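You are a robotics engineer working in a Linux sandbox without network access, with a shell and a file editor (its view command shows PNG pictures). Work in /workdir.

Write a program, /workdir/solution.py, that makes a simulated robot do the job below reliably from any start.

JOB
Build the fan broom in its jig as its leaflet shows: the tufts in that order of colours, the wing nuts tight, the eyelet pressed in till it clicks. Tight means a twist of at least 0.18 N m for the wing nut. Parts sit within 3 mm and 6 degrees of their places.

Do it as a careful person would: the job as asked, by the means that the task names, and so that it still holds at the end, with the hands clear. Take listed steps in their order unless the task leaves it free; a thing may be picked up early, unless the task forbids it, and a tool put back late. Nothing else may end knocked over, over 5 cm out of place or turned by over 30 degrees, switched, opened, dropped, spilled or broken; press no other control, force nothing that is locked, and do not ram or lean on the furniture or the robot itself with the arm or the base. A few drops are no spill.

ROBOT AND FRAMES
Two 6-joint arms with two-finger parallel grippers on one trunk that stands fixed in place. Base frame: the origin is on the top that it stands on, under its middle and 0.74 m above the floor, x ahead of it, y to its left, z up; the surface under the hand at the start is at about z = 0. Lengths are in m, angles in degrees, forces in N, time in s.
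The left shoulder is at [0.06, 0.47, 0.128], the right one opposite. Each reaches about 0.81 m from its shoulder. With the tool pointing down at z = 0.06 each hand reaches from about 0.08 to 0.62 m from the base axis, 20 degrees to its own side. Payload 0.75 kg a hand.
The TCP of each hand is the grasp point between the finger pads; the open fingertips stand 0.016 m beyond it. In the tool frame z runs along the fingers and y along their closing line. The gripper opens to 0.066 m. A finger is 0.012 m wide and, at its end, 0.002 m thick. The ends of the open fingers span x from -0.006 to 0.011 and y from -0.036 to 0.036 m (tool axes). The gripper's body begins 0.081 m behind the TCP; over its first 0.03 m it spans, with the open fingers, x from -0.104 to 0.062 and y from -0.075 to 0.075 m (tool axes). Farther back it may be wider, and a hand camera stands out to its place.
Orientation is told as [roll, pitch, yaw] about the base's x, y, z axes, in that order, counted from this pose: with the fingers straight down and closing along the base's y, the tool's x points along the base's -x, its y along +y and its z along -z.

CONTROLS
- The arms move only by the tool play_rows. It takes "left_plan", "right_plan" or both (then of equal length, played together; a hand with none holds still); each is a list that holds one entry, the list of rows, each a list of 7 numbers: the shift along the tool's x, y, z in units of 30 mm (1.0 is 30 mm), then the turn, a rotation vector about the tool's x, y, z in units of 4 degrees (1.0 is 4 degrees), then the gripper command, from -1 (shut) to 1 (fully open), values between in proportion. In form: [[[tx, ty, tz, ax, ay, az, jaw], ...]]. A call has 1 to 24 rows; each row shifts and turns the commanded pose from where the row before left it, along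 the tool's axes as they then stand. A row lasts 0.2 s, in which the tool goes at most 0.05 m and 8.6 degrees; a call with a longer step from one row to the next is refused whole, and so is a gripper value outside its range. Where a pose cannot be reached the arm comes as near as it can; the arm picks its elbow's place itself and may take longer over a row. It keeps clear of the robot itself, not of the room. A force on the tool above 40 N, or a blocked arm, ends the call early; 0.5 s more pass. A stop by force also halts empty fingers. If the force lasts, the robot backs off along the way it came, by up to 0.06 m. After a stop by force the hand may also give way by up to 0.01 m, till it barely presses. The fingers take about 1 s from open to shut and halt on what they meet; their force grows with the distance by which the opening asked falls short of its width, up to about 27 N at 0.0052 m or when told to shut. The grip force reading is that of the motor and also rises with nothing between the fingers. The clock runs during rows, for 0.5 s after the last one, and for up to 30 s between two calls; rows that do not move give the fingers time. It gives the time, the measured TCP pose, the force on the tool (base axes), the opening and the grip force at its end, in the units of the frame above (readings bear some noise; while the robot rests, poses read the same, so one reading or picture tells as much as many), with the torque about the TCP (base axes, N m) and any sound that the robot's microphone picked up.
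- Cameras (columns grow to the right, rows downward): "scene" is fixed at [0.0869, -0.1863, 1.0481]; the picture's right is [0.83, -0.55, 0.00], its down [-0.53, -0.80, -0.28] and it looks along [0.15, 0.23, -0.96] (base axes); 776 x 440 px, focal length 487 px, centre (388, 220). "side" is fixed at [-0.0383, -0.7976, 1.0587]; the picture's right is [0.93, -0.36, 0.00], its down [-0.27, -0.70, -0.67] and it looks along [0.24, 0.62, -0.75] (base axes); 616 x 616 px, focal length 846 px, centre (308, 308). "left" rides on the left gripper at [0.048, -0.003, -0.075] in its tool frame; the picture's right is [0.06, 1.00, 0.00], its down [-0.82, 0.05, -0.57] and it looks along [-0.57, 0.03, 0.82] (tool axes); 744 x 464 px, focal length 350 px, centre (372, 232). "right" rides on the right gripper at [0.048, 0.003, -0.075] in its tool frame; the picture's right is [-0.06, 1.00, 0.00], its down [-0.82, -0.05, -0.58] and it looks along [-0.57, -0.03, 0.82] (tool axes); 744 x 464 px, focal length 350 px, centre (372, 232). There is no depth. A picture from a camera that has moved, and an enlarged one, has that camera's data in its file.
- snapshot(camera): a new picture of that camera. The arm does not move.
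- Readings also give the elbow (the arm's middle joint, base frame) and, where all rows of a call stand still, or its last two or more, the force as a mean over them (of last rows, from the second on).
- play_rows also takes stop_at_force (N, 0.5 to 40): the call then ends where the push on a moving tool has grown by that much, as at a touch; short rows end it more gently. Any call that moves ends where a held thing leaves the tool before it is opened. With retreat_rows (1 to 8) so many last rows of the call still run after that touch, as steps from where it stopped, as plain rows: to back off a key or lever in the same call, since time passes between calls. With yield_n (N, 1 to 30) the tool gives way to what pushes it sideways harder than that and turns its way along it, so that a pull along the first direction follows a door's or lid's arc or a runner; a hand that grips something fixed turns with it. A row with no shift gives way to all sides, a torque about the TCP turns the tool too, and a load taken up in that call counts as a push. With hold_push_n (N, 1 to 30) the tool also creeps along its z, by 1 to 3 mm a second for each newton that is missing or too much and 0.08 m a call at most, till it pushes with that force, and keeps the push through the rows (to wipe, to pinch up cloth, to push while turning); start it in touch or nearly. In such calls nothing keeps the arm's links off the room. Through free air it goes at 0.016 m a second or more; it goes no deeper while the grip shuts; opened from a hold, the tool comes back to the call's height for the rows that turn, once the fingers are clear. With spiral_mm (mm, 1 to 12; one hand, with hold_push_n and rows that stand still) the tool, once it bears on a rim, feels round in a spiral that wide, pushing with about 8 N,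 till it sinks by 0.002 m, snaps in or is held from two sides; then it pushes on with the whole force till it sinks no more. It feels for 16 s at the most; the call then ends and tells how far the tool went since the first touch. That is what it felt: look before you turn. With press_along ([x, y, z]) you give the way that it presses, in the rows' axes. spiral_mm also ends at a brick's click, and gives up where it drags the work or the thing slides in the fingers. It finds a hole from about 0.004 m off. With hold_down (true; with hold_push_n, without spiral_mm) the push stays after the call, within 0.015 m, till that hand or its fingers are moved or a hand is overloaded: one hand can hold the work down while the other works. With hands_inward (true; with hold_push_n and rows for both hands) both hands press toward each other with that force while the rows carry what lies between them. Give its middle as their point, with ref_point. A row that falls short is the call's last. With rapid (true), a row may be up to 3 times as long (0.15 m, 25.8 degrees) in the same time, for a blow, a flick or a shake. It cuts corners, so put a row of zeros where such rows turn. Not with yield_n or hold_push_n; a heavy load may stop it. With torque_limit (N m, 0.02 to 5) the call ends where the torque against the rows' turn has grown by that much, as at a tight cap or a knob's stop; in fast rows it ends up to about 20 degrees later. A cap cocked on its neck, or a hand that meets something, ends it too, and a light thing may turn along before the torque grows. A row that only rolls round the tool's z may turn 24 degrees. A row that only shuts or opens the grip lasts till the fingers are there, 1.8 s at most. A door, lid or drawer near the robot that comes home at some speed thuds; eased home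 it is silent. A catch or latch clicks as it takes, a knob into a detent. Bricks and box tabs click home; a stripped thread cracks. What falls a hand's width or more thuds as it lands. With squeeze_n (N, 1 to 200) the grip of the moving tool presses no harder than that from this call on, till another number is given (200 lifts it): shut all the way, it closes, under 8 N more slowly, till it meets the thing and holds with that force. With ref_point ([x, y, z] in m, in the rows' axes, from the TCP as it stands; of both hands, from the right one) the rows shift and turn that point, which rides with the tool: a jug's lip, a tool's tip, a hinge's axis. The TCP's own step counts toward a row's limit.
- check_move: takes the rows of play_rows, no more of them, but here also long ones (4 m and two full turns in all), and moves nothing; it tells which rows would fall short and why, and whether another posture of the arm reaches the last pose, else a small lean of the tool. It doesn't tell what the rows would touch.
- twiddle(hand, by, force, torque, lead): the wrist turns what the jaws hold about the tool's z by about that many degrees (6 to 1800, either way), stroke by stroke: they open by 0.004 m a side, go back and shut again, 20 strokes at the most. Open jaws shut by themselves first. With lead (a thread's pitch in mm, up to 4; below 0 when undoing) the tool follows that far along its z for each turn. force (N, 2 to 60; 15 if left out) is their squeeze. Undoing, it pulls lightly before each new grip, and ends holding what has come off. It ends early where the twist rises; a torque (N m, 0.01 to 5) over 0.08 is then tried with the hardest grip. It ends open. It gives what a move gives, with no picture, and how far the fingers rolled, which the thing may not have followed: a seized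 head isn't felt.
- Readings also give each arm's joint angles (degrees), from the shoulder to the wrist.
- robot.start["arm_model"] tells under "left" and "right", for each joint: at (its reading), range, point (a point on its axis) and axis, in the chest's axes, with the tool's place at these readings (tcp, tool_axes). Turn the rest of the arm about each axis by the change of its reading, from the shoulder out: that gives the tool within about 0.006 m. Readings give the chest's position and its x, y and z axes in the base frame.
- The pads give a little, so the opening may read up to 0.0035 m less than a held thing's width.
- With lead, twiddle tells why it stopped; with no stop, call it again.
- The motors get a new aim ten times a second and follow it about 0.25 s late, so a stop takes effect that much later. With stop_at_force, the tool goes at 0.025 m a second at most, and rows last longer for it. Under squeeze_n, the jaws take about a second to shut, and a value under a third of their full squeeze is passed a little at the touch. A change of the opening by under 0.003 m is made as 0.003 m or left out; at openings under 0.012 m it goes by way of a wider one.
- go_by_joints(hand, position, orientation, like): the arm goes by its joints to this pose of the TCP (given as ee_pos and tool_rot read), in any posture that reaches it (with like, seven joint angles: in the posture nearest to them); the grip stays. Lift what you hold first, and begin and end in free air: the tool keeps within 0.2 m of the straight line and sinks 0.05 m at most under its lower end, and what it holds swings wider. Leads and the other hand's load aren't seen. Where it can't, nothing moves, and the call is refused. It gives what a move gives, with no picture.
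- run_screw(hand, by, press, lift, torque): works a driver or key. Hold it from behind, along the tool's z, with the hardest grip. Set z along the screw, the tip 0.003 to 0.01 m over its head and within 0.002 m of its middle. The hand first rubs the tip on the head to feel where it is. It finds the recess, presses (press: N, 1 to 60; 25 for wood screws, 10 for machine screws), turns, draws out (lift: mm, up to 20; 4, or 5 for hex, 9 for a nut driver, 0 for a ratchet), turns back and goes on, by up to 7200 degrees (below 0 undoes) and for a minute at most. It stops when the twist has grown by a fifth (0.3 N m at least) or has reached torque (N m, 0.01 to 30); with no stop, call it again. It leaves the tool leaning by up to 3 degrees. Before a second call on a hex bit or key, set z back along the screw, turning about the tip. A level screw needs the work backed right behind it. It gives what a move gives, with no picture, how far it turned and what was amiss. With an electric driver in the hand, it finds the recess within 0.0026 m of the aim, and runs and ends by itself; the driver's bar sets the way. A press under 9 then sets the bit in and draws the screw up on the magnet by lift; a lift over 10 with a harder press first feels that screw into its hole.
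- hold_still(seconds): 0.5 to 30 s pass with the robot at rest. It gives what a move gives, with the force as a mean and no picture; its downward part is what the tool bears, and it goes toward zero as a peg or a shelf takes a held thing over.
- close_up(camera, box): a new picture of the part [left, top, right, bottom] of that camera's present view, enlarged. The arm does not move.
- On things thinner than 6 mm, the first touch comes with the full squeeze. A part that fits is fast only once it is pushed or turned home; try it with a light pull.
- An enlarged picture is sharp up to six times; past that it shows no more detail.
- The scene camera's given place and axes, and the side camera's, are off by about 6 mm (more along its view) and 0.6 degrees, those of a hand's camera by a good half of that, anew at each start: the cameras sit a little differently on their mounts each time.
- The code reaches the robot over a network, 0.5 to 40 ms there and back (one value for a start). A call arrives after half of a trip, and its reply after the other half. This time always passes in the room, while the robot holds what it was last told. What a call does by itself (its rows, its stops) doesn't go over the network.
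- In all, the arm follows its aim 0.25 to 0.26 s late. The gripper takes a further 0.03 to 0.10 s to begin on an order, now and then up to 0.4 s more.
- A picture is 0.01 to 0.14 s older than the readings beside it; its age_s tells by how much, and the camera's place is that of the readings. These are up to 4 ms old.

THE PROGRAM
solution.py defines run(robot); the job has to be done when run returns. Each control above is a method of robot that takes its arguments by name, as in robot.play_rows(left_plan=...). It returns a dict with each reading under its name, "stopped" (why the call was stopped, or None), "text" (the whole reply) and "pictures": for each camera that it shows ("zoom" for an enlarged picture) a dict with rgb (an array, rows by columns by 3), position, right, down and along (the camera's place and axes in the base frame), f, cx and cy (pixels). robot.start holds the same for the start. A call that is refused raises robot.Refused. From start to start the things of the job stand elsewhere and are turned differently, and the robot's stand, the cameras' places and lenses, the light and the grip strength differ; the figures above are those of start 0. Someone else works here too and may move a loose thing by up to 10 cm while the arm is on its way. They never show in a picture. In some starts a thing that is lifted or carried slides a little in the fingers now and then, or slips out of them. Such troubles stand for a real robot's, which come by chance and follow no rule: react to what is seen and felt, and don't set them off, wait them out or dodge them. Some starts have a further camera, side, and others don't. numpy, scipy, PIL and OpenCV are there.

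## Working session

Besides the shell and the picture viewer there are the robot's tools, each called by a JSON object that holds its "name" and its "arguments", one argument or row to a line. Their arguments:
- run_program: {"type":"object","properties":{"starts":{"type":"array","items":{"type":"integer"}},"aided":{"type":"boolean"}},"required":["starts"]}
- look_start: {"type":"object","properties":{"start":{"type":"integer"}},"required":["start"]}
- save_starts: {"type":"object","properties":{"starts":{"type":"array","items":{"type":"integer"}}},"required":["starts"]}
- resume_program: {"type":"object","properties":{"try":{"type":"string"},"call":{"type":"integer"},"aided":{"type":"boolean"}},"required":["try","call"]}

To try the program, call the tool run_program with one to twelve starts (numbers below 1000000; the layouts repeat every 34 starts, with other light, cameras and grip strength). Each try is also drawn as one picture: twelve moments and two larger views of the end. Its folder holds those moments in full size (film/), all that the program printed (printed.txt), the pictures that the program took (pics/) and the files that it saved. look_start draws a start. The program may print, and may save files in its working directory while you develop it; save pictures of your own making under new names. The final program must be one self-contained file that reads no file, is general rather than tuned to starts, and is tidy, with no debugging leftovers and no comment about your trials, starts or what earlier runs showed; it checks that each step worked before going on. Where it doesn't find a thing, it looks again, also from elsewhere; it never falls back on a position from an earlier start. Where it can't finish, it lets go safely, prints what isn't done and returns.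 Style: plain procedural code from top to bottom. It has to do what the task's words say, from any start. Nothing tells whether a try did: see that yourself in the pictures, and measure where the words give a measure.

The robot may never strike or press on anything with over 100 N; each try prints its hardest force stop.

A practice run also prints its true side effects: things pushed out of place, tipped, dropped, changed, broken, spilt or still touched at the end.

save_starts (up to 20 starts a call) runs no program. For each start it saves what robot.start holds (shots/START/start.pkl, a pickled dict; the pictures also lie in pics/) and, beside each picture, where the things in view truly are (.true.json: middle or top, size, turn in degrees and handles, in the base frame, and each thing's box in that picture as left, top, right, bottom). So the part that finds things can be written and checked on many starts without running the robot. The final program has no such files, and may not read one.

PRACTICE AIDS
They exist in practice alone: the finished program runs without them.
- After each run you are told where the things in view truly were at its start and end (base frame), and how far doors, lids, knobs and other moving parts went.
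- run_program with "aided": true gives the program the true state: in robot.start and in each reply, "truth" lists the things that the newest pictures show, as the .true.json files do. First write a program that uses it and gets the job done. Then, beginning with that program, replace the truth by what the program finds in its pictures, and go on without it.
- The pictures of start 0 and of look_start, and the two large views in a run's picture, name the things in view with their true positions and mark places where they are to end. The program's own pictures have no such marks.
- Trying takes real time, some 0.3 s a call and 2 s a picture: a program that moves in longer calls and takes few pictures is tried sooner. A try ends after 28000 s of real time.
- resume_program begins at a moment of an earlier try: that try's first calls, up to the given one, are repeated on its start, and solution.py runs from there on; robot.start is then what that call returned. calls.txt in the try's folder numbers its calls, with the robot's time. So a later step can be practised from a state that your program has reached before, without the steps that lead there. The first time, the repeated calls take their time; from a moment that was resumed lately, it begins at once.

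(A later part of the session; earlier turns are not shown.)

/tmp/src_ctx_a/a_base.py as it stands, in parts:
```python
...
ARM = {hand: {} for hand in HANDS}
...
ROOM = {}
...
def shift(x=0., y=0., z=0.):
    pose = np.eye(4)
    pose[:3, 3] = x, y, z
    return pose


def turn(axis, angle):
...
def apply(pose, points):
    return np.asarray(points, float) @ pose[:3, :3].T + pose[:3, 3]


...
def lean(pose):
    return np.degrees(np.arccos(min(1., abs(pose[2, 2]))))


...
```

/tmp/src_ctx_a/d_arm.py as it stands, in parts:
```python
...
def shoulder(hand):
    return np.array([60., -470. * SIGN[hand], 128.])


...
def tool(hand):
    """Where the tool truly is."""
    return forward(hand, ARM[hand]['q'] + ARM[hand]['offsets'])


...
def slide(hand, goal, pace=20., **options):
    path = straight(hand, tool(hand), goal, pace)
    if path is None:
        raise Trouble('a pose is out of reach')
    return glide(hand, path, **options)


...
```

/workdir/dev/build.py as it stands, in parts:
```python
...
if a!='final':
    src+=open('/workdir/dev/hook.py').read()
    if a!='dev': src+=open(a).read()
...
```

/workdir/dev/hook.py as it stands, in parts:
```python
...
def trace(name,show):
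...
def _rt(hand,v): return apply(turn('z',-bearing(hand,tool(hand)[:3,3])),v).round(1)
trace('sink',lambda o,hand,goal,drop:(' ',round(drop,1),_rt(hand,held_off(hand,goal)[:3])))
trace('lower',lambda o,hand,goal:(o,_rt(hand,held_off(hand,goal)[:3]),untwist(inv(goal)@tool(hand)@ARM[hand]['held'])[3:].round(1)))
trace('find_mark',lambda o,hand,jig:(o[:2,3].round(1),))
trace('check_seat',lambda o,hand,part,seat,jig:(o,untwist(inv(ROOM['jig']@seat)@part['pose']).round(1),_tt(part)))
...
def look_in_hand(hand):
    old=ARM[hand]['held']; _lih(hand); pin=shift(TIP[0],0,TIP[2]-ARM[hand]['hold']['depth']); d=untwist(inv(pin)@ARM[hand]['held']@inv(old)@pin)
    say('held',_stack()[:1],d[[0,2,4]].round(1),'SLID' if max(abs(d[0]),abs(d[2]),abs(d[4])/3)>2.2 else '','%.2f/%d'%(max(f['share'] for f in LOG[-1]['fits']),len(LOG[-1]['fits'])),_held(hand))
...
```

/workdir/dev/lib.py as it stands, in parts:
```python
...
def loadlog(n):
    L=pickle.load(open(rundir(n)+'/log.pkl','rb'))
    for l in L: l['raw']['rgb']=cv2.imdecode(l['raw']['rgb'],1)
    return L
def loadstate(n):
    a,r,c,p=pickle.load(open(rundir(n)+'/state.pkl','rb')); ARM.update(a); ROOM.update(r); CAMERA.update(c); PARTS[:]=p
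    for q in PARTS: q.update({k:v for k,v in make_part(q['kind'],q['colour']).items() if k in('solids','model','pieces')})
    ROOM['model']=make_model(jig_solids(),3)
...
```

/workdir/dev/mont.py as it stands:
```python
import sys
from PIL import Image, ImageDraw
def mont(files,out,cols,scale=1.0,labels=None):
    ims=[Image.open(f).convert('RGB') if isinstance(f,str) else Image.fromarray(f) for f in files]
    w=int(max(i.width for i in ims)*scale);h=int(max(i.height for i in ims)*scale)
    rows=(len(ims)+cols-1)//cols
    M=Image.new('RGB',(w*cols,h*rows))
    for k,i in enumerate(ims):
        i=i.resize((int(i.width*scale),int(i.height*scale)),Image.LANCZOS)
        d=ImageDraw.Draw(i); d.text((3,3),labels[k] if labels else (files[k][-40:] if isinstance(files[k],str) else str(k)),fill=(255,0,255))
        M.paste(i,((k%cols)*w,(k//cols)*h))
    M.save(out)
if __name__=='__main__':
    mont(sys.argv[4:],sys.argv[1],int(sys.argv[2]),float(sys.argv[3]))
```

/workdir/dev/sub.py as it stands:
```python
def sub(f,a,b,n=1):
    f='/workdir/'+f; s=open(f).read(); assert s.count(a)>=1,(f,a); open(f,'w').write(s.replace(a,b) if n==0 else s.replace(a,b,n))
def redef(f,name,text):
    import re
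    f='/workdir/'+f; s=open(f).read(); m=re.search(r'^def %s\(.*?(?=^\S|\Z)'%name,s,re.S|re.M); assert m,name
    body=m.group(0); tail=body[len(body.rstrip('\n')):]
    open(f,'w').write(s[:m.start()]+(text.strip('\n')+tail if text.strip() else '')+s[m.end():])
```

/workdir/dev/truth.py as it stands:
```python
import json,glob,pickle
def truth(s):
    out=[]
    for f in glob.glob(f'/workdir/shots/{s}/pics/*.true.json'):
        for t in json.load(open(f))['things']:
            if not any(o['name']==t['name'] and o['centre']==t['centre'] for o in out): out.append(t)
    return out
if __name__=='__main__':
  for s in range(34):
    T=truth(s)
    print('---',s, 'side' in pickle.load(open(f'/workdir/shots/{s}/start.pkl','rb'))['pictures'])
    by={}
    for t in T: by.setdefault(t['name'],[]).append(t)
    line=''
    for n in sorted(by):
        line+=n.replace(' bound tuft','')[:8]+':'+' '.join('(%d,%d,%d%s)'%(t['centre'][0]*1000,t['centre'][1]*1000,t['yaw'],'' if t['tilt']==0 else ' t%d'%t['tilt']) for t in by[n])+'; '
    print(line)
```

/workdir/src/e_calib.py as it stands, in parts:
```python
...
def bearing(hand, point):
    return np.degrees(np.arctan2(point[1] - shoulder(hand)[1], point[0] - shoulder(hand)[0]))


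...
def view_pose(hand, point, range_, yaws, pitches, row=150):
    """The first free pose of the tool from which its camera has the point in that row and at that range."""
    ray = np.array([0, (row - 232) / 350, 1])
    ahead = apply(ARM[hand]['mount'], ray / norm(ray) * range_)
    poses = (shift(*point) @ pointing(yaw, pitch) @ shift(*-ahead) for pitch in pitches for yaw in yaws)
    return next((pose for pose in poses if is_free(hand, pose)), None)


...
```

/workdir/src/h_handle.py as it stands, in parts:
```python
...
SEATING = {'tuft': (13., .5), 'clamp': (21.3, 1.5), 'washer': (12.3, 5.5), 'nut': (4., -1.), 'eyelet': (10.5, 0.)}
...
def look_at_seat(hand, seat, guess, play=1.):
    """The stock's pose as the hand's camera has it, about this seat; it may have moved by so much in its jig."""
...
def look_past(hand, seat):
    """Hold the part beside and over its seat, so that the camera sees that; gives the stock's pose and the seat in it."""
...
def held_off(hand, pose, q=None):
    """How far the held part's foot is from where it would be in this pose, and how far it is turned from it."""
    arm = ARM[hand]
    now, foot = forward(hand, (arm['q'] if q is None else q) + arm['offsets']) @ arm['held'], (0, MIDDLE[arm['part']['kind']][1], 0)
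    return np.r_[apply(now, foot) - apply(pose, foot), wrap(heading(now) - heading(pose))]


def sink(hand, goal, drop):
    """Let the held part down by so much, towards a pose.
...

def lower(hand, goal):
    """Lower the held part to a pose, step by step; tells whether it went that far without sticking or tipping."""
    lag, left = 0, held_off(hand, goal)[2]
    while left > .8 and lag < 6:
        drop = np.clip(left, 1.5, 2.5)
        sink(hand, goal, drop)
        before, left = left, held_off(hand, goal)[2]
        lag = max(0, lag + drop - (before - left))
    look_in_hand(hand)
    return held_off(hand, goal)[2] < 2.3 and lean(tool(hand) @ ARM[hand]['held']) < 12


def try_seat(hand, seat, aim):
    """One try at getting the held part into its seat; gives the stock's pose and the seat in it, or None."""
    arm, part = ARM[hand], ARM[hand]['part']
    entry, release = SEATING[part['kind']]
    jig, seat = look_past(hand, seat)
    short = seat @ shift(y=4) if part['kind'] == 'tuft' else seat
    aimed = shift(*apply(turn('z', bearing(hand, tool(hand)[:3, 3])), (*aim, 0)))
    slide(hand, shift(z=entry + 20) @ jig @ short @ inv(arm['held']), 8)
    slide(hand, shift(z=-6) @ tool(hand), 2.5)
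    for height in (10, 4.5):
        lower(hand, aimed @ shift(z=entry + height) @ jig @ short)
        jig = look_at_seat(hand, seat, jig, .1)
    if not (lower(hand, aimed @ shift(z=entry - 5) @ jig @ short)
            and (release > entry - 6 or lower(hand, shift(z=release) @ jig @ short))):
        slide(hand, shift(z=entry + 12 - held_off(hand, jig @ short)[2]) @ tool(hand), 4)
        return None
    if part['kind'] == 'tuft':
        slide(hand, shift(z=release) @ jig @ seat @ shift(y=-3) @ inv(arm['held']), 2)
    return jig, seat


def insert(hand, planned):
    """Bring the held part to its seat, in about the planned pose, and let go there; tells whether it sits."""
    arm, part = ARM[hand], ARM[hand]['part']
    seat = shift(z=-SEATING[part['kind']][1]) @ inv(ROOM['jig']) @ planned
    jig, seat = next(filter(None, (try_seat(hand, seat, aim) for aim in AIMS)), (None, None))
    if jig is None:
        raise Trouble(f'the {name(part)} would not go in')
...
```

{"name": "resume_program", "arguments": {
  "try": "030_start2",
  "call": 573,
  "aided": true
}}

```text
start 2: the program ran to its end; ended at 634 s after 176 calls; force stops 0; side effects: br washer0 is still touched; picture: runs/038_start2/film.png
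truly, at the start (base frame, m): green bound tuft middle [0.165, -0.012, 0.007], turned 71.0 degrees; red bound tuft middle [0.493, 0.324, 0.007], turned -90.0 degrees; yellow bound tuft middle [0.097, 0.236, 0.007], turned 90.0 degrees; blue bound tuft middle [0.433, 0.265, 0.007], turned -90.0 degrees; yellow bound tuft middle [0.625, 0.323, 0.007], turned 162.0 degrees; red bound tuft middle [0.246, 0.441, 0.007], turned -149.0 degrees; green bound tuft middle [0.302, 0.213, 0.007], turned -22.0 degrees; clamp bar middle [0.273, -0.304, 0.005], turned -78.0 degrees; washer middle [0.51, -0.155, 0.013], turned -90.0 degrees; washer middle [0.51, -0.21, 0.013], turned -90.0 degrees; washer middle [0.51, -0.265, 0.013], turned -90.0 degrees; wing nut middle [0.125, -0.24, 0.007], turned 68.0 degrees; wing nut middle [0.547, -0.071, 0.007], turned 90.0 degrees; wing nut middle [0.127, -0.144, 0.007], turned -175.0 degrees; hanging eyelet middle [0.435, -0.304, 0.011], turned 136.0 degrees; broom stock middle [0.385, -0.075, 0.033], turned -90.0 degrees
truly, at the end (base frame, m): green bound tuft middle [0.495, 0.054, 0.027], turned -128.0 degrees; red bound tuft middle [0.459, 0.072, 0.027], turned -114.0 degrees; yellow bound tuft middle [0.424, 0.083, 0.027], turned -103.0 degrees; blue bound tuft middle [0.385, 0.087, 0.027], turned -89.0 degrees; yellow bound tuft middle [0.35, 0.084, 0.027], turned -79.0 degrees; red bound tuft middle [0.314, 0.072, 0.027], turned -67.0 degrees; green bound tuft middle [0.28, 0.054, 0.027], turned -53.0 degrees; clamp bar middle [0.386, -0.003, 0.039], turned -90.0 degrees; washer middle [0.47, -0.013, 0.069], turned -115.0 degrees; washer middle [0.51, -0.21, 0.013], turned -90.0 degrees; washer middle [0.51, -0.265, 0.013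], turned -90.0 degrees; wing nut middle [0.125, -0.24, 0.007], turned 68.0 degrees; wing nut middle [0.547, -0.071, 0.007], turned 90.0 degrees; wing nut middle [0.127, -0.144, 0.007], turned -175.0 degrees; hanging eyelet middle [0.435, -0.304, 0.011], turned 136.0 degrees; broom stock middle [0.385, -0.075, 0.033], turned -90.0 degrees
(-0.2, 0) True; (-0.2, 0) True; (-0.2, 0) True; (-0.2, 0) True; (-0.2, 0) True; (-1.1, 0) True; (-1.1, 0) True; (0.8, 0) False; (0.8, 0) False;
```

```bash
cd /workdir; grep -v "  fit" runs/037_start3/log.txt | cut -c1-130 | head -120
```

```text
[646 t597 p0] restored from /workdir/runs/030_start3/moments.pkl
[649 t602 p1] held ['look_past'] [-0.   0.1 -0. ]  0.88/1 [('err', [-2, 2, 0], 'tilt 0/0')]
[651 t602 p3] find_mark [-0.3 -0.3]
[654 t606 p3] sink   1.5 [-1.   0.1 -4.3]
[655 t606 p4] held ['lower'] [ 0. -0.  0.]  0.89/1 [('err', [-2, 2, 0], 'tilt 1/1')]
[655 t606 p4] lower True [-1.   0.1 -4.3] [-0.3  1.2  0. ]
[657 t606 p6] held ['lower'] [ 0. -0.  0.]  0.88/1 [('err', [-2, 2, 0], 'tilt 1/1')]
[657 t606 p6] lower True [-0.7  0.4  0.5] [-0.4  1.1  0.2]
[659 t608 p7] sink   2.5 [0.6 0.8 6.8]
[660 t609 p7] sink   2.5 [1.  0.6 6.1]
[661 t609 p7] sink   2.5 [0.1 0.6 3.7]
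[662 t610 p7] sink   2.5 [0.3 0.4 2.3]
[663 t611 p7] sink   2.3 [0.  0.1 0.5]
[664 t611 p8] held ['lower'] [ 0.  -0.  -0.9]  0.89/1 [('err', [-2, 2, 0], 'tilt 0/0')]
[664 t611 p8] lower True [0.1 0.2 0.6] [ 0.2 -0.1  0.2]
[668 t615 p9] held ['look_past'] [-0.1  0.1 -3.8]  0.90/1 [('err', [-3, 2, 0], 'tilt 3/4')]
[670 t615 p11] find_mark [-0. -0.]
[673 t618 p12] held ['lower'] [ 0. -0.  0.]  0.87/1 [('err', [-2, 2, 0], 'tilt 1/1')]
[673 t618 p12] lower True [ 0.3 -1.2 -2.5] [-0.   0.3 -0.1]
[675 t619 p13] sink   2.5 [ 1.5 -0.8  2.3]
[676 t620 p13] sink   2.3 [ 0.2 -0.7 -2.2]
[677 t620 p14] held ['lower'] [ 0. -0. -0.]  0.89/1 [('err', [-2, 2, 0], 'tilt 1/1')]
[677 t620 p14] lower True [ 0.2 -0.7 -2.1] [-0.1  0.2 -0. ]
[679 t621 p15] sink   2.5 [-0.9 -0.1  8.6]
[680 t621 p15] sink   2.5 [-0.5 -0.3  7.3]
[681 t622 p15] sink   2.5 [-0.4 -0.2  7.3]
[682 t623 p15] sink   2.5 [ 1.  -0.3  5.8]
[683 t623 p16] held ['lower'] [ 0.3 -0.9 12.1] SLID 0.88/3 [('err', [-2, 2, 0], 'tilt 12/12')]
[683 t623 p16] lower False [-0.3  0.2  6.5] [ 0.3 11.2  1.7]
[687 t627 p17] held ['look_past'] [ 0.1 -0.1  0.1]  0.84/1 [('err', [-3, 2, 0], 'tilt 0/0')]
[689 t627 p19] find_mark [0.1 0. ]
[692 t631 p19] sink   1.5 [ 0.4 -0.6 -2.6]
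[693 t631 p20] held ['lower'] [-0.  0. -0.]  0.84/1 [('err', [-3, 2, 0], 'tilt 1/1')]
[693 t631 p20] lower True [ 0.4 -0.6 -2.6] [-0.2  0.8 -0.2]
[695 t632 p21] sink   2.5 [ 0.8 -0.2  2.7]
[696 t632 p21] sink   2.5 [-0.2 -0.3  0.1]
[697 t632 p22] held ['lower'] [-0.  0. -0.]  0.83/1 [('err', [-3, 1, 0], 'tilt 1/1')]
[697 t632 p22] lower True [-0.1 -0.3  0.1] [-0.3  0.6 -0.1]
[699 t634 p23] sink   2.5 [-0.   0.1  7.2]
[700 t634 p23] sink   2.5 [0.4 0.  5.1]
[701 t635 p23] sink   2.5 [-0.4  0.   1.5]
[702 t636 p23] sink   1.5 [-0.4 -0.   1.4]
[703 t637 p23] sink   1.5 [-0.3  0.   1.4]
[704 t637 p23] sink   1.5 [-0.3  0.   1.4]
[705 t638 p23] sink   1.5 [-0.1  0.1  1.3]
[706 t639 p23] sink   1.5 [-0.   0.1  1.3]
[707 t639 p24] held ['lower'] [ 0.  -0.  -0.4]  0.84/1 [('err', [-2, 2, 0], 'tilt 0/0')]
[707 t639 p24] lower True [-0.   0.1  1.4] [ 0.1 -0.2  0.1]
[710 t642 p25] held ['look_past'] [-0.2  0.3 -9.9] SLID 0.91/2 [('err', [-2, 2, 0], 'tilt 10/10')]
[712 t642 p27] find_mark [0. 0.]
[715 t646 p27] sink   2.5 [0.7 1.3 0.5]
[716 t646 p28] held ['lower'] [-0. -0. -0.]  0.88/1 [('err', [-2, 2, 1], 'tilt 0/0')]
[716 t646 p28] lower True [0.7 1.3 0.5] [-0.3 -0.3  0.1]
[718 t647 p29] sink   2.5 [0.3 0.5 3.3]
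[719 t648 p29] sink   2.5 [ 0.5 -0.2  0.9]
[720 t648 p29] sink   1.5 [-0.2 -0.9 -0.6]
[721 t648 p30] held ['lower'] [-0.  0.  0.]  0.90/1 [('err', [-2, 2, 0], 'tilt 0/0')]
[721 t648 p30] lower True [-0.2 -0.9 -0.6] [ 0.1 -0.3 -0.1]
[723 t650 p31] sink   2.5 [ 0.1 -0.5  8.9]
[724 t650 p31] sink   2.5 [ 0.5 -2.   7.4]
[725 t651 p31] sink   2.5 [ 0.9 -1.8  7.2]
[726 t652 p31] sink   2.5 [ 1.3 -1.7  7. ]
[727 t652 p32] held ['lower'] [ 0.1 -0.2  0. ]  0.89/1 [('err', [-2, 2, 1], 'tilt 1/1')]
[727 t652 p32] lower False [ 1.3 -1.6  7.2] [ 1.  -1.1  0.5]
[731 t655 p33] held ['look_past'] [-0.  0. -0.]  0.90/1 [('err', [-2, 3, 0], 'tilt 1/1')]
[733 t655 p35] find_mark [0. 0.]
[736 t658 p36] held ['lower'] [ 0. -0. -0.]  0.91/1 [('err', [-2, 2, 0], 'tilt 1/1')]
[736 t658 p36] lower True [ 2.8 -1.1 -1.5] [-0.1  0.1 -0.1]
[738 t659 p37] sink   2.5 [-0.2 -1.1  2. ]
[739 t660 p37] sink   2.0 [-0.3 -1.   2. ]
[740 t661 p37] sink   2.0 [ 0.6 -0.8  1.4]
[741 t662 p37] sink   1.5 [ 1.2 -2.9 -1.1]
[742 t662 p38] held ['lower'] [ 0.1 -0.1  0.1]  0.88/1 [('err', [-3, 3, 0], 'tilt 1/1')]
[742 t662 p38] lower True [ 1.1 -2.9 -1. ] [-1.1  0.6 -0.3]
[744 t663 p39] sink   2.5 [ 1.5 -3.3  8. ]
[745 t664 p39] sink   2.5 [ 1.5 -3.3  8. ]
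[746 t664 p39] sink   2.5 [ 1.5 -3.2  7.9]
[747 t664 p40] held ['lower'] [-0.   0.1 -0.1]  0.89/1 [('err', [-3, 2, 0], 'tilt 1/1')]
[747 t664 p40] lower False [ 1.5 -3.2  7.8] [-1.   0.  -0.3]
[751 t668 p41] held ['look_past'] [-0.1  0.1  0. ]  0.82/1 [('err', [-2, 2, 0], 'tilt 1/1')]
[753 t668 p43] find_mark [0. 0.]
[756 t671 p44] held ['lower'] [ 0.1 -0.2  0.1]  0.89/1 [('err', [-2, 2, 0], 'tilt 1/1')]
[756 t671 p44] lower True [ 0.7  1.  -2.7] [0.2 0.4 0.4]
[758 t672 p45] sink   2.5 [ 1.  -0.3  0.7]
[759 t672 p46] held ['lower'] [-0.1  0.1 -0.1]  0.91/1 [('err', [-2, 2, 1], 'tilt 1/1')]
[759 t672 p46] lower True [ 1.  -0.4  0.6] [-0.9  0.4 -0.1]
[761 t673 p47] sink   2.5 [-1.2 -0.3  8.6]
[762 t674 p47] sink   2.5 [-0.8 -0.3  8.4]
[763 t675 p47] sink   2.5 [ 0.3 -0.9  7.3]
[764 t676 p47] sink   2.5 [ 0.9 -0.8  7.2]
[765 t676 p48] held ['lower'] [-0.  -0.1 -1.1]  0.91/1 [('err', [-3, 2, 0], 'tilt 0/0')]
[765 t676 p48] lower False [ 1.  -0.9  7.3] [-1.3 -0.7 -0.1]
[769 t679 p49] held ['look_past'] [ 0. -0.  0.]  0.87/1 [('err', [-3, 2, 1], 'tilt 0/0')]
[771 t679 p51] find_mark [0. 0.]
[774 t682 p52] held ['lower'] [-0.  0. -0.]  0.90/1 [('err', [-3, 2, 0], 'tilt 2/2')]
[774 t682 p52] lower True [ 0.2  0.7 -2.4] [-0.1  0.7  0.1]
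[776 t683 p53] sink   2.5 [-0.5 -0.4  1.4]
[777 t684 p53] sink   1.5 [ 1.4 -0.3  1. ]
[778 t685 p53] sink   1.5 [ 0.8  0.3 -2.1]
[779 t685 p54] held ['lower'] [-0.  0. -0.]  0.93/1 [('err', [-2, 2, 0], 'tilt 1/1')]
[779 t685 p54] lower True [ 0.9  0.3 -2.1] [-0.3  0.1  0.2]
[781 t686 p55] sink   2.5 [ 1.1 -0.3  6.6]
[782 t687 p55] sink   2.5 [ 0.7 -0.1  6.8]
[783 t687 p55] sink   2.5 [ 0.5 -0.1  6.7]
[784 t687 p56] held ['lower'] [ 0. -0.  0.]  0.94/1 [('err', [-2, 2, 0], 'tilt 1/1')]
[784 t687 p56] lower False [ 0.5 -0.1  6.7] [-0.5 -0.1  0.1]
[788 t691 p57] held ['look_past'] [0. 0. 0.]  0.87/1 [('err', [-3, 3, 0], 'tilt 0/1')]
[790 t691 p59] find_mark [0.1 0. ]
[793 t694 p60] held ['lower'] [-0.  0. -0.]  0.89/1 [('err', [-2, 2, 0], 'tilt 1/1')]
[793 t694 p60] lower True [-0.1 -0.3 -0.8] [0.  0.3 0.1]
[795 t695 p61] sink   2.5 [-0.1 -1.2  3.4]
[796 t696 p61] sink   2.5 [ 0.1 -0.9  0.8]
[797 t696 p62] held ['lower'] [ 0. -0.  0.]  0.89/1 [('err', [-3, 2, 0], 'tilt 1/1')]
[797 t696 p62] lower True [ 0.1 -0.9  0.8] [-0.   0.2  0.2]
[799 t697 p63] sink   2.5 [-1.4 -1.6  7.1]
[800 t698 p63] sink   2.5 [-0.  -1.8  5.9]
[801 t698 p63] sink   2.5 [ 0.7 -1.8  5.8]
[802 t699 p63] sink   2.5 [ 1.5 -1.7  5.3]
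[803 t700 p63] sink   2.5 [ 1.9 -1.8  5. ]
[804 t700 p64] held ['lower'] [ 0.4 -0.6 16.4] SLID 0.48/30 [('err', [-3, 3, -1], 'tilt 17/17')]
```

```bash
cd /workdir/dev; python3 - <<'EOF'
from sub import *
f='src/h_handle.py'
redef(f,'lower','''
def lower(hand, goal):
    """Lower the held part step by step, till it has come to this pose or sticks."""
    lag, left = 0, held_off(hand, goal)[2]
    while left > .8 and lag < 6:
        drop = np.clip(left, 1.5, 2.5)
        sink(hand, goal, drop)
        before, left = left, held_off(hand, goal)[2]
        lag = max(0, lag + drop - (before - left))
''')
redef(f,'try_seat','''
def try_seat(hand, seat, aim):
    """One try at getting the held part into its seat; gives the stock's pose and the seat in it, or None."""
    arm, part = ARM[hand], ARM[hand]['part']
    entry, release = SEATING[part['kind']]
    jig, seat = look_past(hand, seat)
    short = seat @ shift(y=4) if part['kind'] == 'tuft' else seat
    aimed = shift(*apply(turn('z', bearing(hand, tool(hand)[:3, 3])), (*aim, 0)))

    def straight_to(height):
        return shift(z=height - held_off(hand, jig @ short)[2]) @ tool(hand)

    slide(hand, shift(z=entry + 21) @ jig @ short @ inv(arm['held']), 8)
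    slide(hand, straight_to(entry + 15), 2.5)
    for height in (10, 4.5, -5):
        lower(hand, aimed @ shift(z=entry + height) @ jig @ short)
        look_in_hand(hand)
        jig = look_at_seat(hand, seat, jig, .1)
    if held_off(hand, jig @ short)[2] > entry - 2.3 or lean(tool(hand) @ arm['held']) > 12:
        slide(hand, straight_to(entry + 12), 4)
        return None
    if release < entry - 6:
        lower(hand, straight_to(release) @ arm['held'])
    if part['kind'] == 'tuft':
        slide(hand, shift(z=release) @ jig @ seat @ shift(y=-3) @ inv(arm['held']), 2)
    return jig, seat
''')
sub('dev/hook.py',"trace('lower',lambda o,hand,goal:(o,","trace('lower',lambda o,hand,goal:(")
sub('dev/hook.py',"trace('find_mark'","trace('look_at_seat',lambda o,hand,seat,guess,play=1.:('over entry %.1f'%(held_off(hand,o@seat)[2]-SEATING[ARM[hand]['part']['kind']][0]),_rt(hand,held_off(hand,o@seat)[:3])[:2]) if play<1 else None)\ntrace('try_seat',lambda o,hand,seat,aim:(bool(o),aim))\ntrace('find_mark'")
EOF
cat sum.py; cd ..; cat src/c_vision.py
```

```text
import sys,re,glob
# compact story of a run: sum.py RUN [STARTS...]  (env FROM=kind)
run=int(sys.argv[1]); starts=sys.argv[2:] or sorted((re.search(r'start(\d+)',d).group(1) for d in glob.glob('/workdir/runs/%03d_*'%run)),key=int)
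for s in starts:
    out=[]; cur=None
    for l in open('/workdir/runs/%03d_start%s/log.txt'%(run,s)):
        m=re.match(r'\[(\d+) t(\d+) p(\d+)\] (.*)',l)
        if not m: continue
        n,t,p,x=m.groups()
        if x.startswith('plan ====='):
            k=re.match(r'plan ===== (.*?) \(.*\) (left|right) (seat|rest)',x); c=re.search(r'cost (\d+)',x).group(1)
            nm=k.group(1); nm=nm[0].upper() if 'tuft' in nm else nm[0]
            out.append(' %s%s%s@%s'%(nm,k.group(2)[0] if k.group(3)=='rest' else k.group(2)[0].upper(),'(%s)'%c if int(c)>12 else '',p)); last=''
        elif 'TROUBLE' in x:
            r=x.split('TROUBLE')[1].strip()[:46].replace('the ','')
            if not out or out[-1]!='{%s}'%r: out.append('{%s}'%r)
        elif x.startswith('check_seat'): out.append('+' if 'True' in x[:16] else '-')
        elif x.startswith('lower False'): out.append('x')
        elif 'SLID' in x: out.append('~')
        elif x.startswith('pick False'): out.append('?')
        elif x.startswith('tighten'): out.append('T' if 'True' in x else 't!')
        elif x.startswith('press_home'): out.append('P' if 'True' in x else 'p!')
        elif x.startswith('search'): out.append('S' if 'True' in x[:12] else 's!')
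        elif x.startswith('heard'): out.append('<%s>'%x[7:12])
        elif x.startswith('STOP') and 'torque' not in x and 'held thing' not in x: out.append('[%s]'%x.split(':')[1][:25])
        elif x.startswith('real'): out.append(' '+x.split(',')[0])
    print('==',s,''.join(out)[:int(__import__('os').environ.get('MAX',900))])
# ---------------------------------------------------------------- pictures and edge fitting

CREASED = (STEEL, HUB, WOOD, BROWN)
LOOSE = ((WOOD, HUB), (RED, DULL))


def given_pose(raw):
    """The camera's pose as the robot tells it."""
    pose = shift(*np.array(raw['position']) * 1000)
    pose[:3, :3] = Rotation.from_matrix(np.array([raw['right'], raw['down'], raw['along']]).T).as_matrix()
    return pose


def lens_of(camera, raw):
    """A picture's camera data, without its colours."""
    return dict(camera=camera, f=raw['f'], centre=np.array([raw['cx'], raw['cy']]),
                free=np.ones(np.shape(raw['rgb'])[:2], np.uint8))


def white_balance(raw):
    """The gains that make the plain surfaces in a picture grey."""
    rgb = np.asarray(raw['rgb'], np.float32)[::4, ::4].reshape(-1, 3)
    tint = tint_of(rgb)
    plain = tint[(np.abs(tint).max(1) < .25) & (rgb.min(1) > 60)]
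    cast = np.median(plain, 0) if len(plain) > 500 else np.zeros(2)
    return np.exp([-cast[0], 0, cast[1]]).astype(np.float32)


def tint_of(rgb):
    """Red against green and green against blue, which shade hardly changes."""
    return -np.diff(np.log(rgb + 12), axis=-1)


def project(pic, points, pose=np.eye(4)):
    seen = apply(inv(pic['pose']) @ pose, points)
    return pic['f'] * seen[..., :2] / np.maximum(seen[..., 2:], 1) + pic['centre'], seen[..., 2]


def sample(image, pixels, border=cv2.BORDER_REPLICATE):
    pixels = (pixels - .5).astype(np.float32)
    return cv2.remap(image, pixels[..., 0], pixels[..., 1], cv2.INTER_LINEAR, borderMode=border)


def in_view(pic, pixels):
    height, width = pic['free'].shape
    inside = (pixels > 3).all(-1) & (pixels < (width - 3, height - 3)).all(-1)
    u, v = np.moveaxis(np.where(inside[..., None], pixels, 0).astype(int), -1, 0)
    return inside & (pic['free'][v, u] > 0)


def top_view(pic, area, height, cell):
    """The level plane at this height over (x0, x1, y0, y1): colours, what is in view, and each cell's place."""
    x, y = np.meshgrid(np.arange(area[0], area[1], cell), np.arange(area[2], area[3], cell))
    places = np.stack([x, y, np.full(x.shape, height)], -1)
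    pixels, depth = project(pic, places)
    seen = in_view(pic, pixels) & (depth > 20)
    coarse = cell * pic['f'] / np.median(depth[seen]) if seen.any() else 1
    rgb = cv2.GaussianBlur(pic['rgb'], (0, 0), .4 * coarse) if coarse > 1.3 else pic['rgb']
    return sample(rgb, np.clip(pixels, -9, 9999)), seen, places


def first_hit(model, pic, pose, pixels):
    """Material, depth and surface normal of the model at these pixels."""
    camera = inv(pose) @ pic['pose']
    rays = np.c_[(pixels - pic['centre']) / pic['f'], np.ones(len(pixels))] @ camera[:3, :3].T
    gap = -(model['planes'][:, :3] @ camera[:3, 3] + model['planes'][:, 3]).astype(np.float32)
    slope = rays.astype(np.float32) @ model['planes'][:, :3].T
    depth = gap / np.where(slope == 0, 1e-9, slope)
    enter = np.maximum.reduceat(np.where(slope < 0, depth, -np.inf), model['firsts'], axis=1)
    leave = np.minimum.reduceat(np.where(slope >= 0, depth, np.inf), model['firsts'], axis=1)
    enter = np.where((enter < leave) & (enter > 0), enter, np.inf)
    nearest = enter.min(1)
    material = np.where(np.isfinite(nearest), model['materials'][enter.argmin(1)], model['backdrop'])
    face = model['planes'][(depth == nearest[:, None]).argmax(1), :3]
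    return material, nearest, face * np.isin(material, CREASED)[:, None]


def differ(first, second, crease):
    """Whether two hits lie on other materials, or on either side of a crease in metal."""
    return (first[0] != second[0]) | (norm(first[2] - second[2], axis=1) > crease)


def outline(model, pic, pose):
    """The numbers of the model's visible edge points, with their normals and steps of tint."""
    pixels, depth = project(pic, model['points'], pose)
    along = project(pic, model['points'] + .1 * model['tangents'], pose)[0] - pixels
    length = norm(along, axis=1)
    keep = np.flatnonzero((depth > 20) & in_view(pic, pixels) & (length * depth > .035 * pic['f']))
    normals = along[keep, ::-1] * (1, -1) / length[keep, None]
    if not len(keep):
        return keep, normals, normals
    crease = .7 if pic['f'] > 7 * depth[keep].mean() else .95
    before, after = (first_hit(model, pic, pose, pixels[keep] + normals * s) for s in (-.05, .05))
    good = differ(before, after, crease) & (before[0] != UNSURE) & (after[0] != UNSURE)
    good &= np.abs(np.minimum(before[1], after[1]) - depth[keep]) < 1.2
    for near, s in ((before, -2.5), (after, 2.5)):
        if good.any():
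            beside = first_hit(model, pic, pose, (pixels[keep] + normals * s)[good])
            good[good] = ~differ([a[good] for a in near], beside, crease)
    return keep[good], normals[good], (TINTS[after[0]] - TINTS[before[0]])[good]


def find_edges(pic, pixels, normals, steps, reach):
    """How far along each normal the picture has its edge, and whether it has one."""
    offsets = np.arange(-reach - 4, reach + 4.1, .5)
    line = pixels[:, None] + normals[:, None] * offsets[:, None]
    across = (normals[:, ::-1] * (1, -1))[:, None]
    profile = np.mean([sample(pic['rgb'], line + across * s) for s in (-1.5, -.5, .5, 1.5)], 0)
    slope = np.pad(norm(profile[:, 2:] - profile[:, :-2], axis=2), ((0, 0), (1, 1)))
    size = norm(steps, axis=1)
    colours = np.dstack([tint_of(profile), np.log(profile[..., 1] + 12)])
    summed = np.cumsum((colours * (steps / np.maximum(size, .01)[:, None] ** 2)[:, None]).sum(2), 1)
    j = np.arange(8, len(offsets) - 8)
    tinted = np.minimum((summed[:, j + 6] - summed[:, j + 1] - summed[:, j - 2] + summed[:, j - 7]) / 5, 1)
    plain = slope[:, j] / (slope[:, j] + 12)
    strength = np.where((size > .1)[:, None], tinted, plain)
    best = (strength * np.exp(-.5 * (offsets[j] / (.9 * reach)) ** 2)).argmax(1)
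    rows = np.arange(len(best))[:, None]
    found = strength[rows[:, 0], best] > .3
    peak = j[best] - 3 + slope[rows, j[best, None] + np.arange(-3, 4)].argmax(1)
    weights = slope[rows, peak[:, None] + np.arange(-2, 3)] ** 2
    return offsets[peak] + .5 * weights @ np.arange(-2, 3) / (weights.sum(1) + 1e-6), found


def fit_model(model, pic, guess, doubt, reaches, frame=None, edges=outline, play=()):
    """Move the model onto the picture's edges, held to the guess by its doubt along and about the frame's axes.

    With a play, and doubts for it, the jig's plate and the clamp may also move against the stock, each in x, y and yaw.
    Gives the pose, the share of the outline that fits, the number of fitting points, the spread left and the play.
    """
    frame = guess if frame is None else frame
    start, doubt, rest = np.r_[np.zeros(6), play], np.array(doubt, float), inv(frame) @ guess
    move, grain = start, max(1., model['rough'] * pic['f'] / norm(pic['pose'][:3, 3] - frame[:3, 3]))
    for reach in (max(3, int(reach / grain)) for reach in reaches):
        shown, normals, steps = edges(model, pic, frame @ twist(move[:6]) @ rest)

        def placed(vector):
            points = model['points'][shown]
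            for materials, loose in zip(LOOSE, vector[6:].reshape(-1, 3)):
                points = np.where(np.isin(model['owners'][shown, None], materials), apply(flat(*loose), points), points)
            return project(pic, points, frame @ twist(vector[:6]) @ rest)[0]

        pixels = placed(move)
        offsets, found = find_edges(pic, pixels, normals * grain, steps, reach) if len(shown) else (0, np.zeros(0, bool))
        if found.sum() < 8:
            return guess, 0., 0, doubt, play

        def misfit(vector):
            return (((placed(vector) - pixels) * normals).sum(1) / grain - offsets)[found]

        for k in range(6):
            error = misfit(move)
            slopes = np.array([(misfit(move + e * 1e-3) - error) * 1e3 for e in np.eye(len(move))]).T
            scale = max(.5, reach / 2 * .6 ** k)
            weights = 1 / (1 + (error / scale) ** 2) / (2 * scale) ** 2
            stiffness = slopes.T @ (slopes * weights[:, None]) + np.diag(doubt ** -2)
            move = move - np.linalg.solve(stiffness, slopes.T @ (weights * error) + (move - start) / doubt ** 2)
    fitting = int((np.abs(misfit(move)) < 1).sum())
    return frame @ twist(move[:6]) @ rest, fitting / len(shown), fitting, np.sqrt(np.diag(inv(stiffness))), move[6:]


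def best_matches(layers, stencil, yaws):
    """For each cell, the best correlation of the layers with the stencil of each yaw, and that yaw."""
    best, best_yaw = np.full(layers[0].shape, -np.inf, np.float32), np.zeros(layers[0].shape)
    for yaw in yaws:
        score = sum(cv2.filter2D(np.float32(layer), -1, np.float32(kernel), borderType=cv2.BORDER_CONSTANT)
                    for layer, kernel in zip(layers, stencil(yaw)))
        best_yaw[score > best] = yaw
        best = np.maximum(best, score)
    return best, best_yaw


def paint(solids, pose, radius, cell):
    """The footprint of convex solids in a square of cells about the origin."""
    half = int(radius / cell)
    image = np.zeros((2 * half + 1, 2 * half + 1), np.uint8)
    for corners in solids:
        cells = (apply(pose, corners)[:, :2] / cell + half) * 16
        cv2.fillConvexPoly(image, cv2.convexHull(cells.round().astype(np.int32)), 1, shift=4)
    return image.astype(np.float32)


def likeness(rgb, material, width=.11):
    return np.exp(-.5 * (norm(tint_of(rgb) - TINTS[material, :2], axis=-1) / width) ** 2)


def spot_jig(pic, area, yaws):
    """The jig's rough pose from its two wood colours, and how much of it matches."""
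    rgb, seen, places = top_view(pic, area, 20, 4)
    wood, brown = likeness(rgb, WOOD) * seen, likeness(rgb, BROWN) * seen
    stock = [corners for corners, material in jig_solids() if material == BROWN]
    plate = [prism(PLATE, 0, 1)]

    def stencil(yaw):
        pose = turn('z', yaw) @ shift(0, -80)
        inner, whole = paint(stock, pose, 230, 4), paint(plate, pose, 230, 4)
        around = cv2.dilate(whole, np.ones((13, 13))) - whole
        return (whole - 3 * inner - around) / whole.sum(), (3 * inner - .5 * whole - .5 * around) / whole.sum()

    score, yaw = best_matches((wood, brown), stencil, yaws)
    cell = np.unravel_index(score.argmax(), score.shape)
    return flat(*places[cell][:2], yaw[cell]) @ shift(0, -80), score[cell]
```

```bash
cd /workdir; cat runs/030_start29/log.txt | cut -c1-200 | head; cat runs/030_start29/printed.txt; cat dev/lib.py | head -60; cat dev/py; cat dev/show.py
```

```text
[21 t38 p9] real 36 s, in calls 25 s
Not done: the broom (the right camera did not find the jig).
import glob,sys,pickle,time,os
sys.path.insert(0,'/workdir/dev')
for _f in sorted(glob.glob('/workdir/src/[a-y]_*.py')): exec(compile(open(_f).read(),_f,'exec'))
from mont import mont
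from truth import truth
np.set_printoptions(precision=2,suppress=True,linewidth=200)
def start(s): return pickle.load(open(f'/workdir/shots/{s}/start.pkl','rb'))
def u8(a): return np.clip(a,0,255).astype(np.uint8)
def overlay(pic,model,pose,s=2,im=None,col=(0,255,0),edges=None):
    if im is None: im=cv2.resize(u8(pic['rgb']),None,fx=s,fy=s,interpolation=cv2.INTER_CUBIC)
    P=model['points'][(edges or outline)(model,pic,pose)[0]]
    for u,v in project(pic,P,pose)[0]: cv2.circle(im,(int(u*s*16)-8,int(v*s*16)-8),16,col,-1,cv2.LINE_AA,4)
    return im
def true_jig(s):
    T=truth(s); w=[t for t in T if t['name']=='broom stock']
    c=w[0]['centre'] if w else {14:(.335,-.075),19:(.335,-.025)}[s]
    return flat(c[0]*1000,c[1]*1000-15,0)
def rundir(n): return glob.glob(f'/workdir/runs/{n:03d}_*')[0] if isinstance(n,int) else '/workdir/runs/%03d_start%d'%n
def loadlog(n):
    L=pickle.load(open(rundir(n)+'/log.pkl','rb'))
    for l in L: l['raw']['rgb']=cv2.imdecode(l['raw']['rgb'],1)
    return L
def loadstate(n):
    a,r,c,p=pickle.load(open(rundir(n)+'/state.pkl','rb')); ARM.update(a); ROOM.update(r); CAMERA.update(c); PARTS[:]=p
    for q in PARTS: q.update({k:v for k,v in make_part(q['kind'],q['colour']).items() if k in('solids','model','pieces')})
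    ROOM['model']=make_model(jig_solids(),3)
def repic(l):
    if l['arm']: ARM[l['camera']].update(l['arm'])
    CAMERA.setdefault(l['camera'],dict(pose=l['pose']))['gains']=l['gains']
    pic=prepare(l['camera'],l['raw']); pic['pose']=l['pose']
    return pic
COLS=dict(red=RED,yellow=YELLOW,green=GREEN,blue=BLUE)
def tpose(t):
    n=t['name'].split()[-1]; x,y,z=np.array(t['centre'])*1000; a=t['yaw']
    if n=='nut': return flat(x,y,a,7)@turn('x',90)@shift(z=-10) if t['tilt']>45 else flat(x,y,a,z-10)
    if n=='washer': return flat(x,y,0,12)
    if n=='eyelet': return flat(x,y,0,0)
    if n=='bar': return flat(x,y,a+90)@shift(0,-86)
    return flat(x,y,a+90,7)@shift(0,-83.5)
def true_parts(s):
    out=[]
    for t in truth(s%34):
        n=t['name'].split()[-1]
        if n in('nut','washer','eyelet','bar','tuft'):
            p=dict(_PT.setdefault((n,t['name']),None) or make_part({'bar':'clamp'}.get(n,n),COLS.get(t['name'].split()[0]))); _PT[n,t['name']]=dict(p); p['pose']=tpose(t); out.append(p)
    return out
_PT={}
def say(*a): print(*a)
def scatter(series,w=300,h=240,title='',lim=None):
    im=np.full((h,w,3),255,np.uint8); X=np.concatenate([s[0] for s in series]); Y=np.concatenate([s[1] for s in series])
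    x0,x1,y0,y1=lim or (X.min(),X.max()+1e-9,Y.min(),Y.max()+1e-9)
    f=lambda x,y:(int(8+(x-x0)/(x1-x0)*(w-16)),int(h-8-(y-y0)/(y1-y0)*(h-16)))
    cv2.line(im,f(x0,0),f(x1,0),(200,200,200)); cv2.line(im,f(0,y0),f(0,y1),(200,200,200))
    for (xs,ys),c in zip(series,[(220,0,0),(0,150,0),(0,0,220),(0,0,0),(200,120,0),(150,0,150)]*5):
        for x,y in zip(xs,ys): cv2.circle(im,f(x,y),2,c,-1)
    cv2.putText(im,title+' x%.2f..%.2f y%.2f..%.2f'%(x0,x1,y0,y1),(2,10),0,.35,(0,0,0)); cv2.rectangle(im,(0,0),(w-1,h-1),(0,0,0))
    return im
#!/bin/bash
# run a snippet with lib loaded
cd /workdir/dev; (echo "import sys; sys.path.insert(0,'/workdir/dev')"; echo "exec(open('/workdir/dev/lib.py').read())"; cat) > /tmp/snip$$.py; OMP_NUM_THREADS=1 python3 /tmp/snip$$.py "$@"
# usage: show.py RUN START idx idx ...  -> viz/show.png : logged pictures with best fit overlays
from lib import *
run=(int(sys.argv[1]),int(sys.argv[2])); loadstate(run); L=loadlog(run); ims=[]
mods={(p['kind'],p['colour']):make_part(p['kind'],p['colour'])['model'] for p in PARTS}
cols=int(os.environ.get('COLS',3)); S=float(os.environ.get('S',.7)); RAW=os.environ.get('RAW')
for i in map(int,sys.argv[3:]):
    l=L[i]; pic=repic(l); im=u8(pic['rgb']).copy()
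    if l['fits'] and not RAW:
        f=max(l['fits'],key=lambda f:f['share'])
        m=mods.get(f['name']) or dict(ROOM['model'])
        im=overlay(pic,m,l['fits'][0]['guess'],1,im,(255,0,255)); im=overlay(pic,m,f['pose'],1,im)
    im=cv2.resize(im,None,fx=S,fy=S,interpolation=cv2.INTER_AREA if S<1 else cv2.INTER_CUBIC)
    cv2.putText(im,'%d %s %s'%(i,[s for s in l['stack'] if s not in('take','take_close','close_look')][:1],['%.2f'%f['share'] for f in l['fits']][:3]),(3,14),0,.5,(255,255,0),1); ims.append(im)
h=max(i.shape[0] for i in ims); w=max(i.shape[1] for i in ims)
out=np.zeros((h*((len(ims)+cols-1)//cols),w*min(cols,len(ims)),3),np.uint8)
for k,im in enumerate(ims): out[k//cols*h:k//cols*h+im.shape[0],k%cols*w:k%cols*w+im.shape[1]]=im
cv2.imwrite('/workdir/viz/show.png',out[...,::-1])
```

```bash
cd /workdir; dev/py <<'EOF'
L=loadlog((30,29)); loadstate((30,29))
for i,l in enumerate(L): print(i,l['camera'],l['stack'][:3],[('%.2f'%f['share']) for f in l['fits']], l['jig'][:2,3].round(), l['pose'][:3,3].round())
print([v[0] for v in ROOM['views']], ROOM['leaflet'][:2,3])
hand='right'; middle = apply(ROOM['jig'], [0, 70, 30]); ARM[hand]['jaw']=66
for range_,turned,pitches in ((300, 0, (5, -5, -15)), (200, 80, (0, 15, 30)), (200, -80, (0, 15, 30)), (190, 0, (15, 0, -10))):
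    print(view_pose(hand, middle, range_, bearing(hand, middle) + turned * np.array([1, .8, 1.3, .5, 1.6]), pitches) is not None)
print(middle, norm(middle[:2]-shoulder(hand)[:2]))
EOF
```

```text
0 left ['take', 'find_mount', 'set_up'] ['0.98'] [360. -90.] [276. 469. 330.]
1 right ['take', 'find_mount', 'set_up'] ['0.98'] [360. -90.] [ 274. -468.  331.]
2 scene ['take', 'set_up', 'run'] ['0.86'] [360. -90.] [ -68.  302. 1509.]
3 side ['take', 'set_up', 'run'] ['0.89'] [360. -90.] [-306. -764. 1120.]
4 left ['take', 'look_at_jig', 'set_up'] ['0.92'] [387.  18.] [323. 149. 316.]
5 left ['take', 'look_at_jig', 'set_up'] ['0.91'] [391.  13.] [329.  41. 216.]
6 left ['take', 'look_at_jig', 'set_up'] ['0.86'] [395.  13.] [438. 142. 215.]
7 left ['take', 'look_at_jig', 'set_up'] ['0.91'] [395.  13.] [346. 133. 205.]
8 right ['take', 'look_at_jig', 'set_up'] ['0.94'] [395.  13.] [292. -66. 273.]
['left', 'left', 'left', 'left', 'right'] [178.  94.]
True
False
False
False
[394.74  82.8   30.  ] 646.25542428566
```

```bash
cd /workdir; cat dev/build.py; grep -n "view_pose" src/*.py; cat dev/plan.py; cat dev/seg.sh
```

```text
import sys,glob
# usage: build.py final | build.py dev | build.py EXPFILE
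src=''.join(open(f).read() for f in sorted(glob.glob('/workdir/src/[a-z]_*.py')))
a=sys.argv[1]
if a!='final':
    src+=open('/workdir/dev/hook.py').read()
    if a!='dev': src+=open(a).read()
    src+='''
_run=run
def run(robot):
    try: _run(robot)
    finally: dump()
'''
open('/workdir/solution.py','w').write(src.rstrip('\n')+'\n')
compile(src,'solution.py','exec'); print('built',src.count('\n'),'lines')
src/e_calib.py:107:def view_pose(hand, point, range_, yaws, pitches, row=150):
src/e_calib.py:143:    pose = view_pose(hand, middle, range_, bearing(hand, middle) + turned * np.array([1, .8, 1.3, .5, 1.6]), pitches)
exec(open('/workdir/dev/lib.py').read())
JM=make_model(jig_solids(),3)
ORDER=((0,BLUE),(-1,YELLOW),(1,YELLOW),(-2,RED),(2,RED),(-3,GREEN),(3,GREEN))
LF=pickle.load(open('/workdir/dev/leaflets.pkl','rb'))
def offline(s):
    ROOM.update(jig=true_jig(s),leaflet=LF[s] if LF[s] is not None else shift(170,95),views=[],model=JM); lay_out_room()
    for hand in HANDS: ARM[hand].update(offsets=np.zeros(6),jaw=66.,width=66.,load=np.zeros((0,4)),part=None)
    T=sorted(true_parts(s),key=lambda p:p['pose'][0,3]); PARTS[:]=[]
    steps=[('tuft',c,turn('z',-12*slot)@shift(0,95,27),.5) for slot,c in ORDER]+[('clamp',None,shift(z=FAN_TOP),1.5)]+[('washer',None,shift(*st,CLAMP_TOP),5.5) for st in STUDS]+[('nut',None,shift(*st,51),0) for st in STUDS]+[('eyelet',None,shift(*EYE_HOLE,19.5),0)]
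    for k,c,seat,rel in steps:
        i=[i for i,p in enumerate(T) if (p['kind'],p['colour'])==(k,c)][0]; p=T.pop(i); p.update(seat=seat,rel=rel); PARTS.append(p)
def sim(part,aside=False):
    out=''; kind=part['kind']
    for k in range(1 if aside else 4):
        t=time.time()
        try: hand,hold,st,goal,final=plan(part,[ROOM['jig']@shift(z=part['rel'])@part['seat']@turn('z',a) for a in range(0,360,15 if kind in METAL else 360)],aside)
        except Trouble as e: return out+'FAIL(%s)%s%s'%(str(e)[:7],kind,where(part))
        c=ROOM['plan cost']; out+='%s%s%.0f'%('' if k else kind[0]+':',hand[0].upper() if final else hand[0],c)+('(%d,%d)'%(lean(st@hold['pose']),lean(goal@hold['pose'])) if c>22 else '')+('[%.0fs]'%(time.time()-t) if time.time()-t>15 else '')+('*' if hold['cost']>2.9 else '')
        if final: break
        part['pose']=flat(*goal[:2,3],heading(goal)) if kind=='nut' and lean(goal)<25 else goal
    if not aside: part['pose']=ROOM['jig']@part['seat']; part['done']=True
    return out if aside or c>7 or k>(kind=='nut') or hold['cost']>2.9 or (kind=='nut' and '(' in out) else '.'
def where(p): return middle_of(p)[:2].round().astype(int).tolist()
if __name__=='__main__':
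  for s in map(int,sys.argv[1:]):
    offline(s); o=[sim(p,True) for p in PARTS if is_in_the_way(p)]+['|']+[sim(p) for p in PARTS]
    print(s,' '.join(o),flush=True)
#!/bin/bash
# seg.sh RUN START P0 P1 [grep -v pattern]
awk -v a=$3 -v b=$4 '{p=$3; gsub(/[^0-9]/,"",p); if (p+0>=a && p+0<=b) print}' /workdir/runs/$(printf %03d $1)_start$2/log.txt | grep -v -E "${5:-spot_metal|fit recognise}" | sed -E 's/ t[0-9]+ p/ p/; s/ +/ /g' | cut -c1-${W:-170}
```

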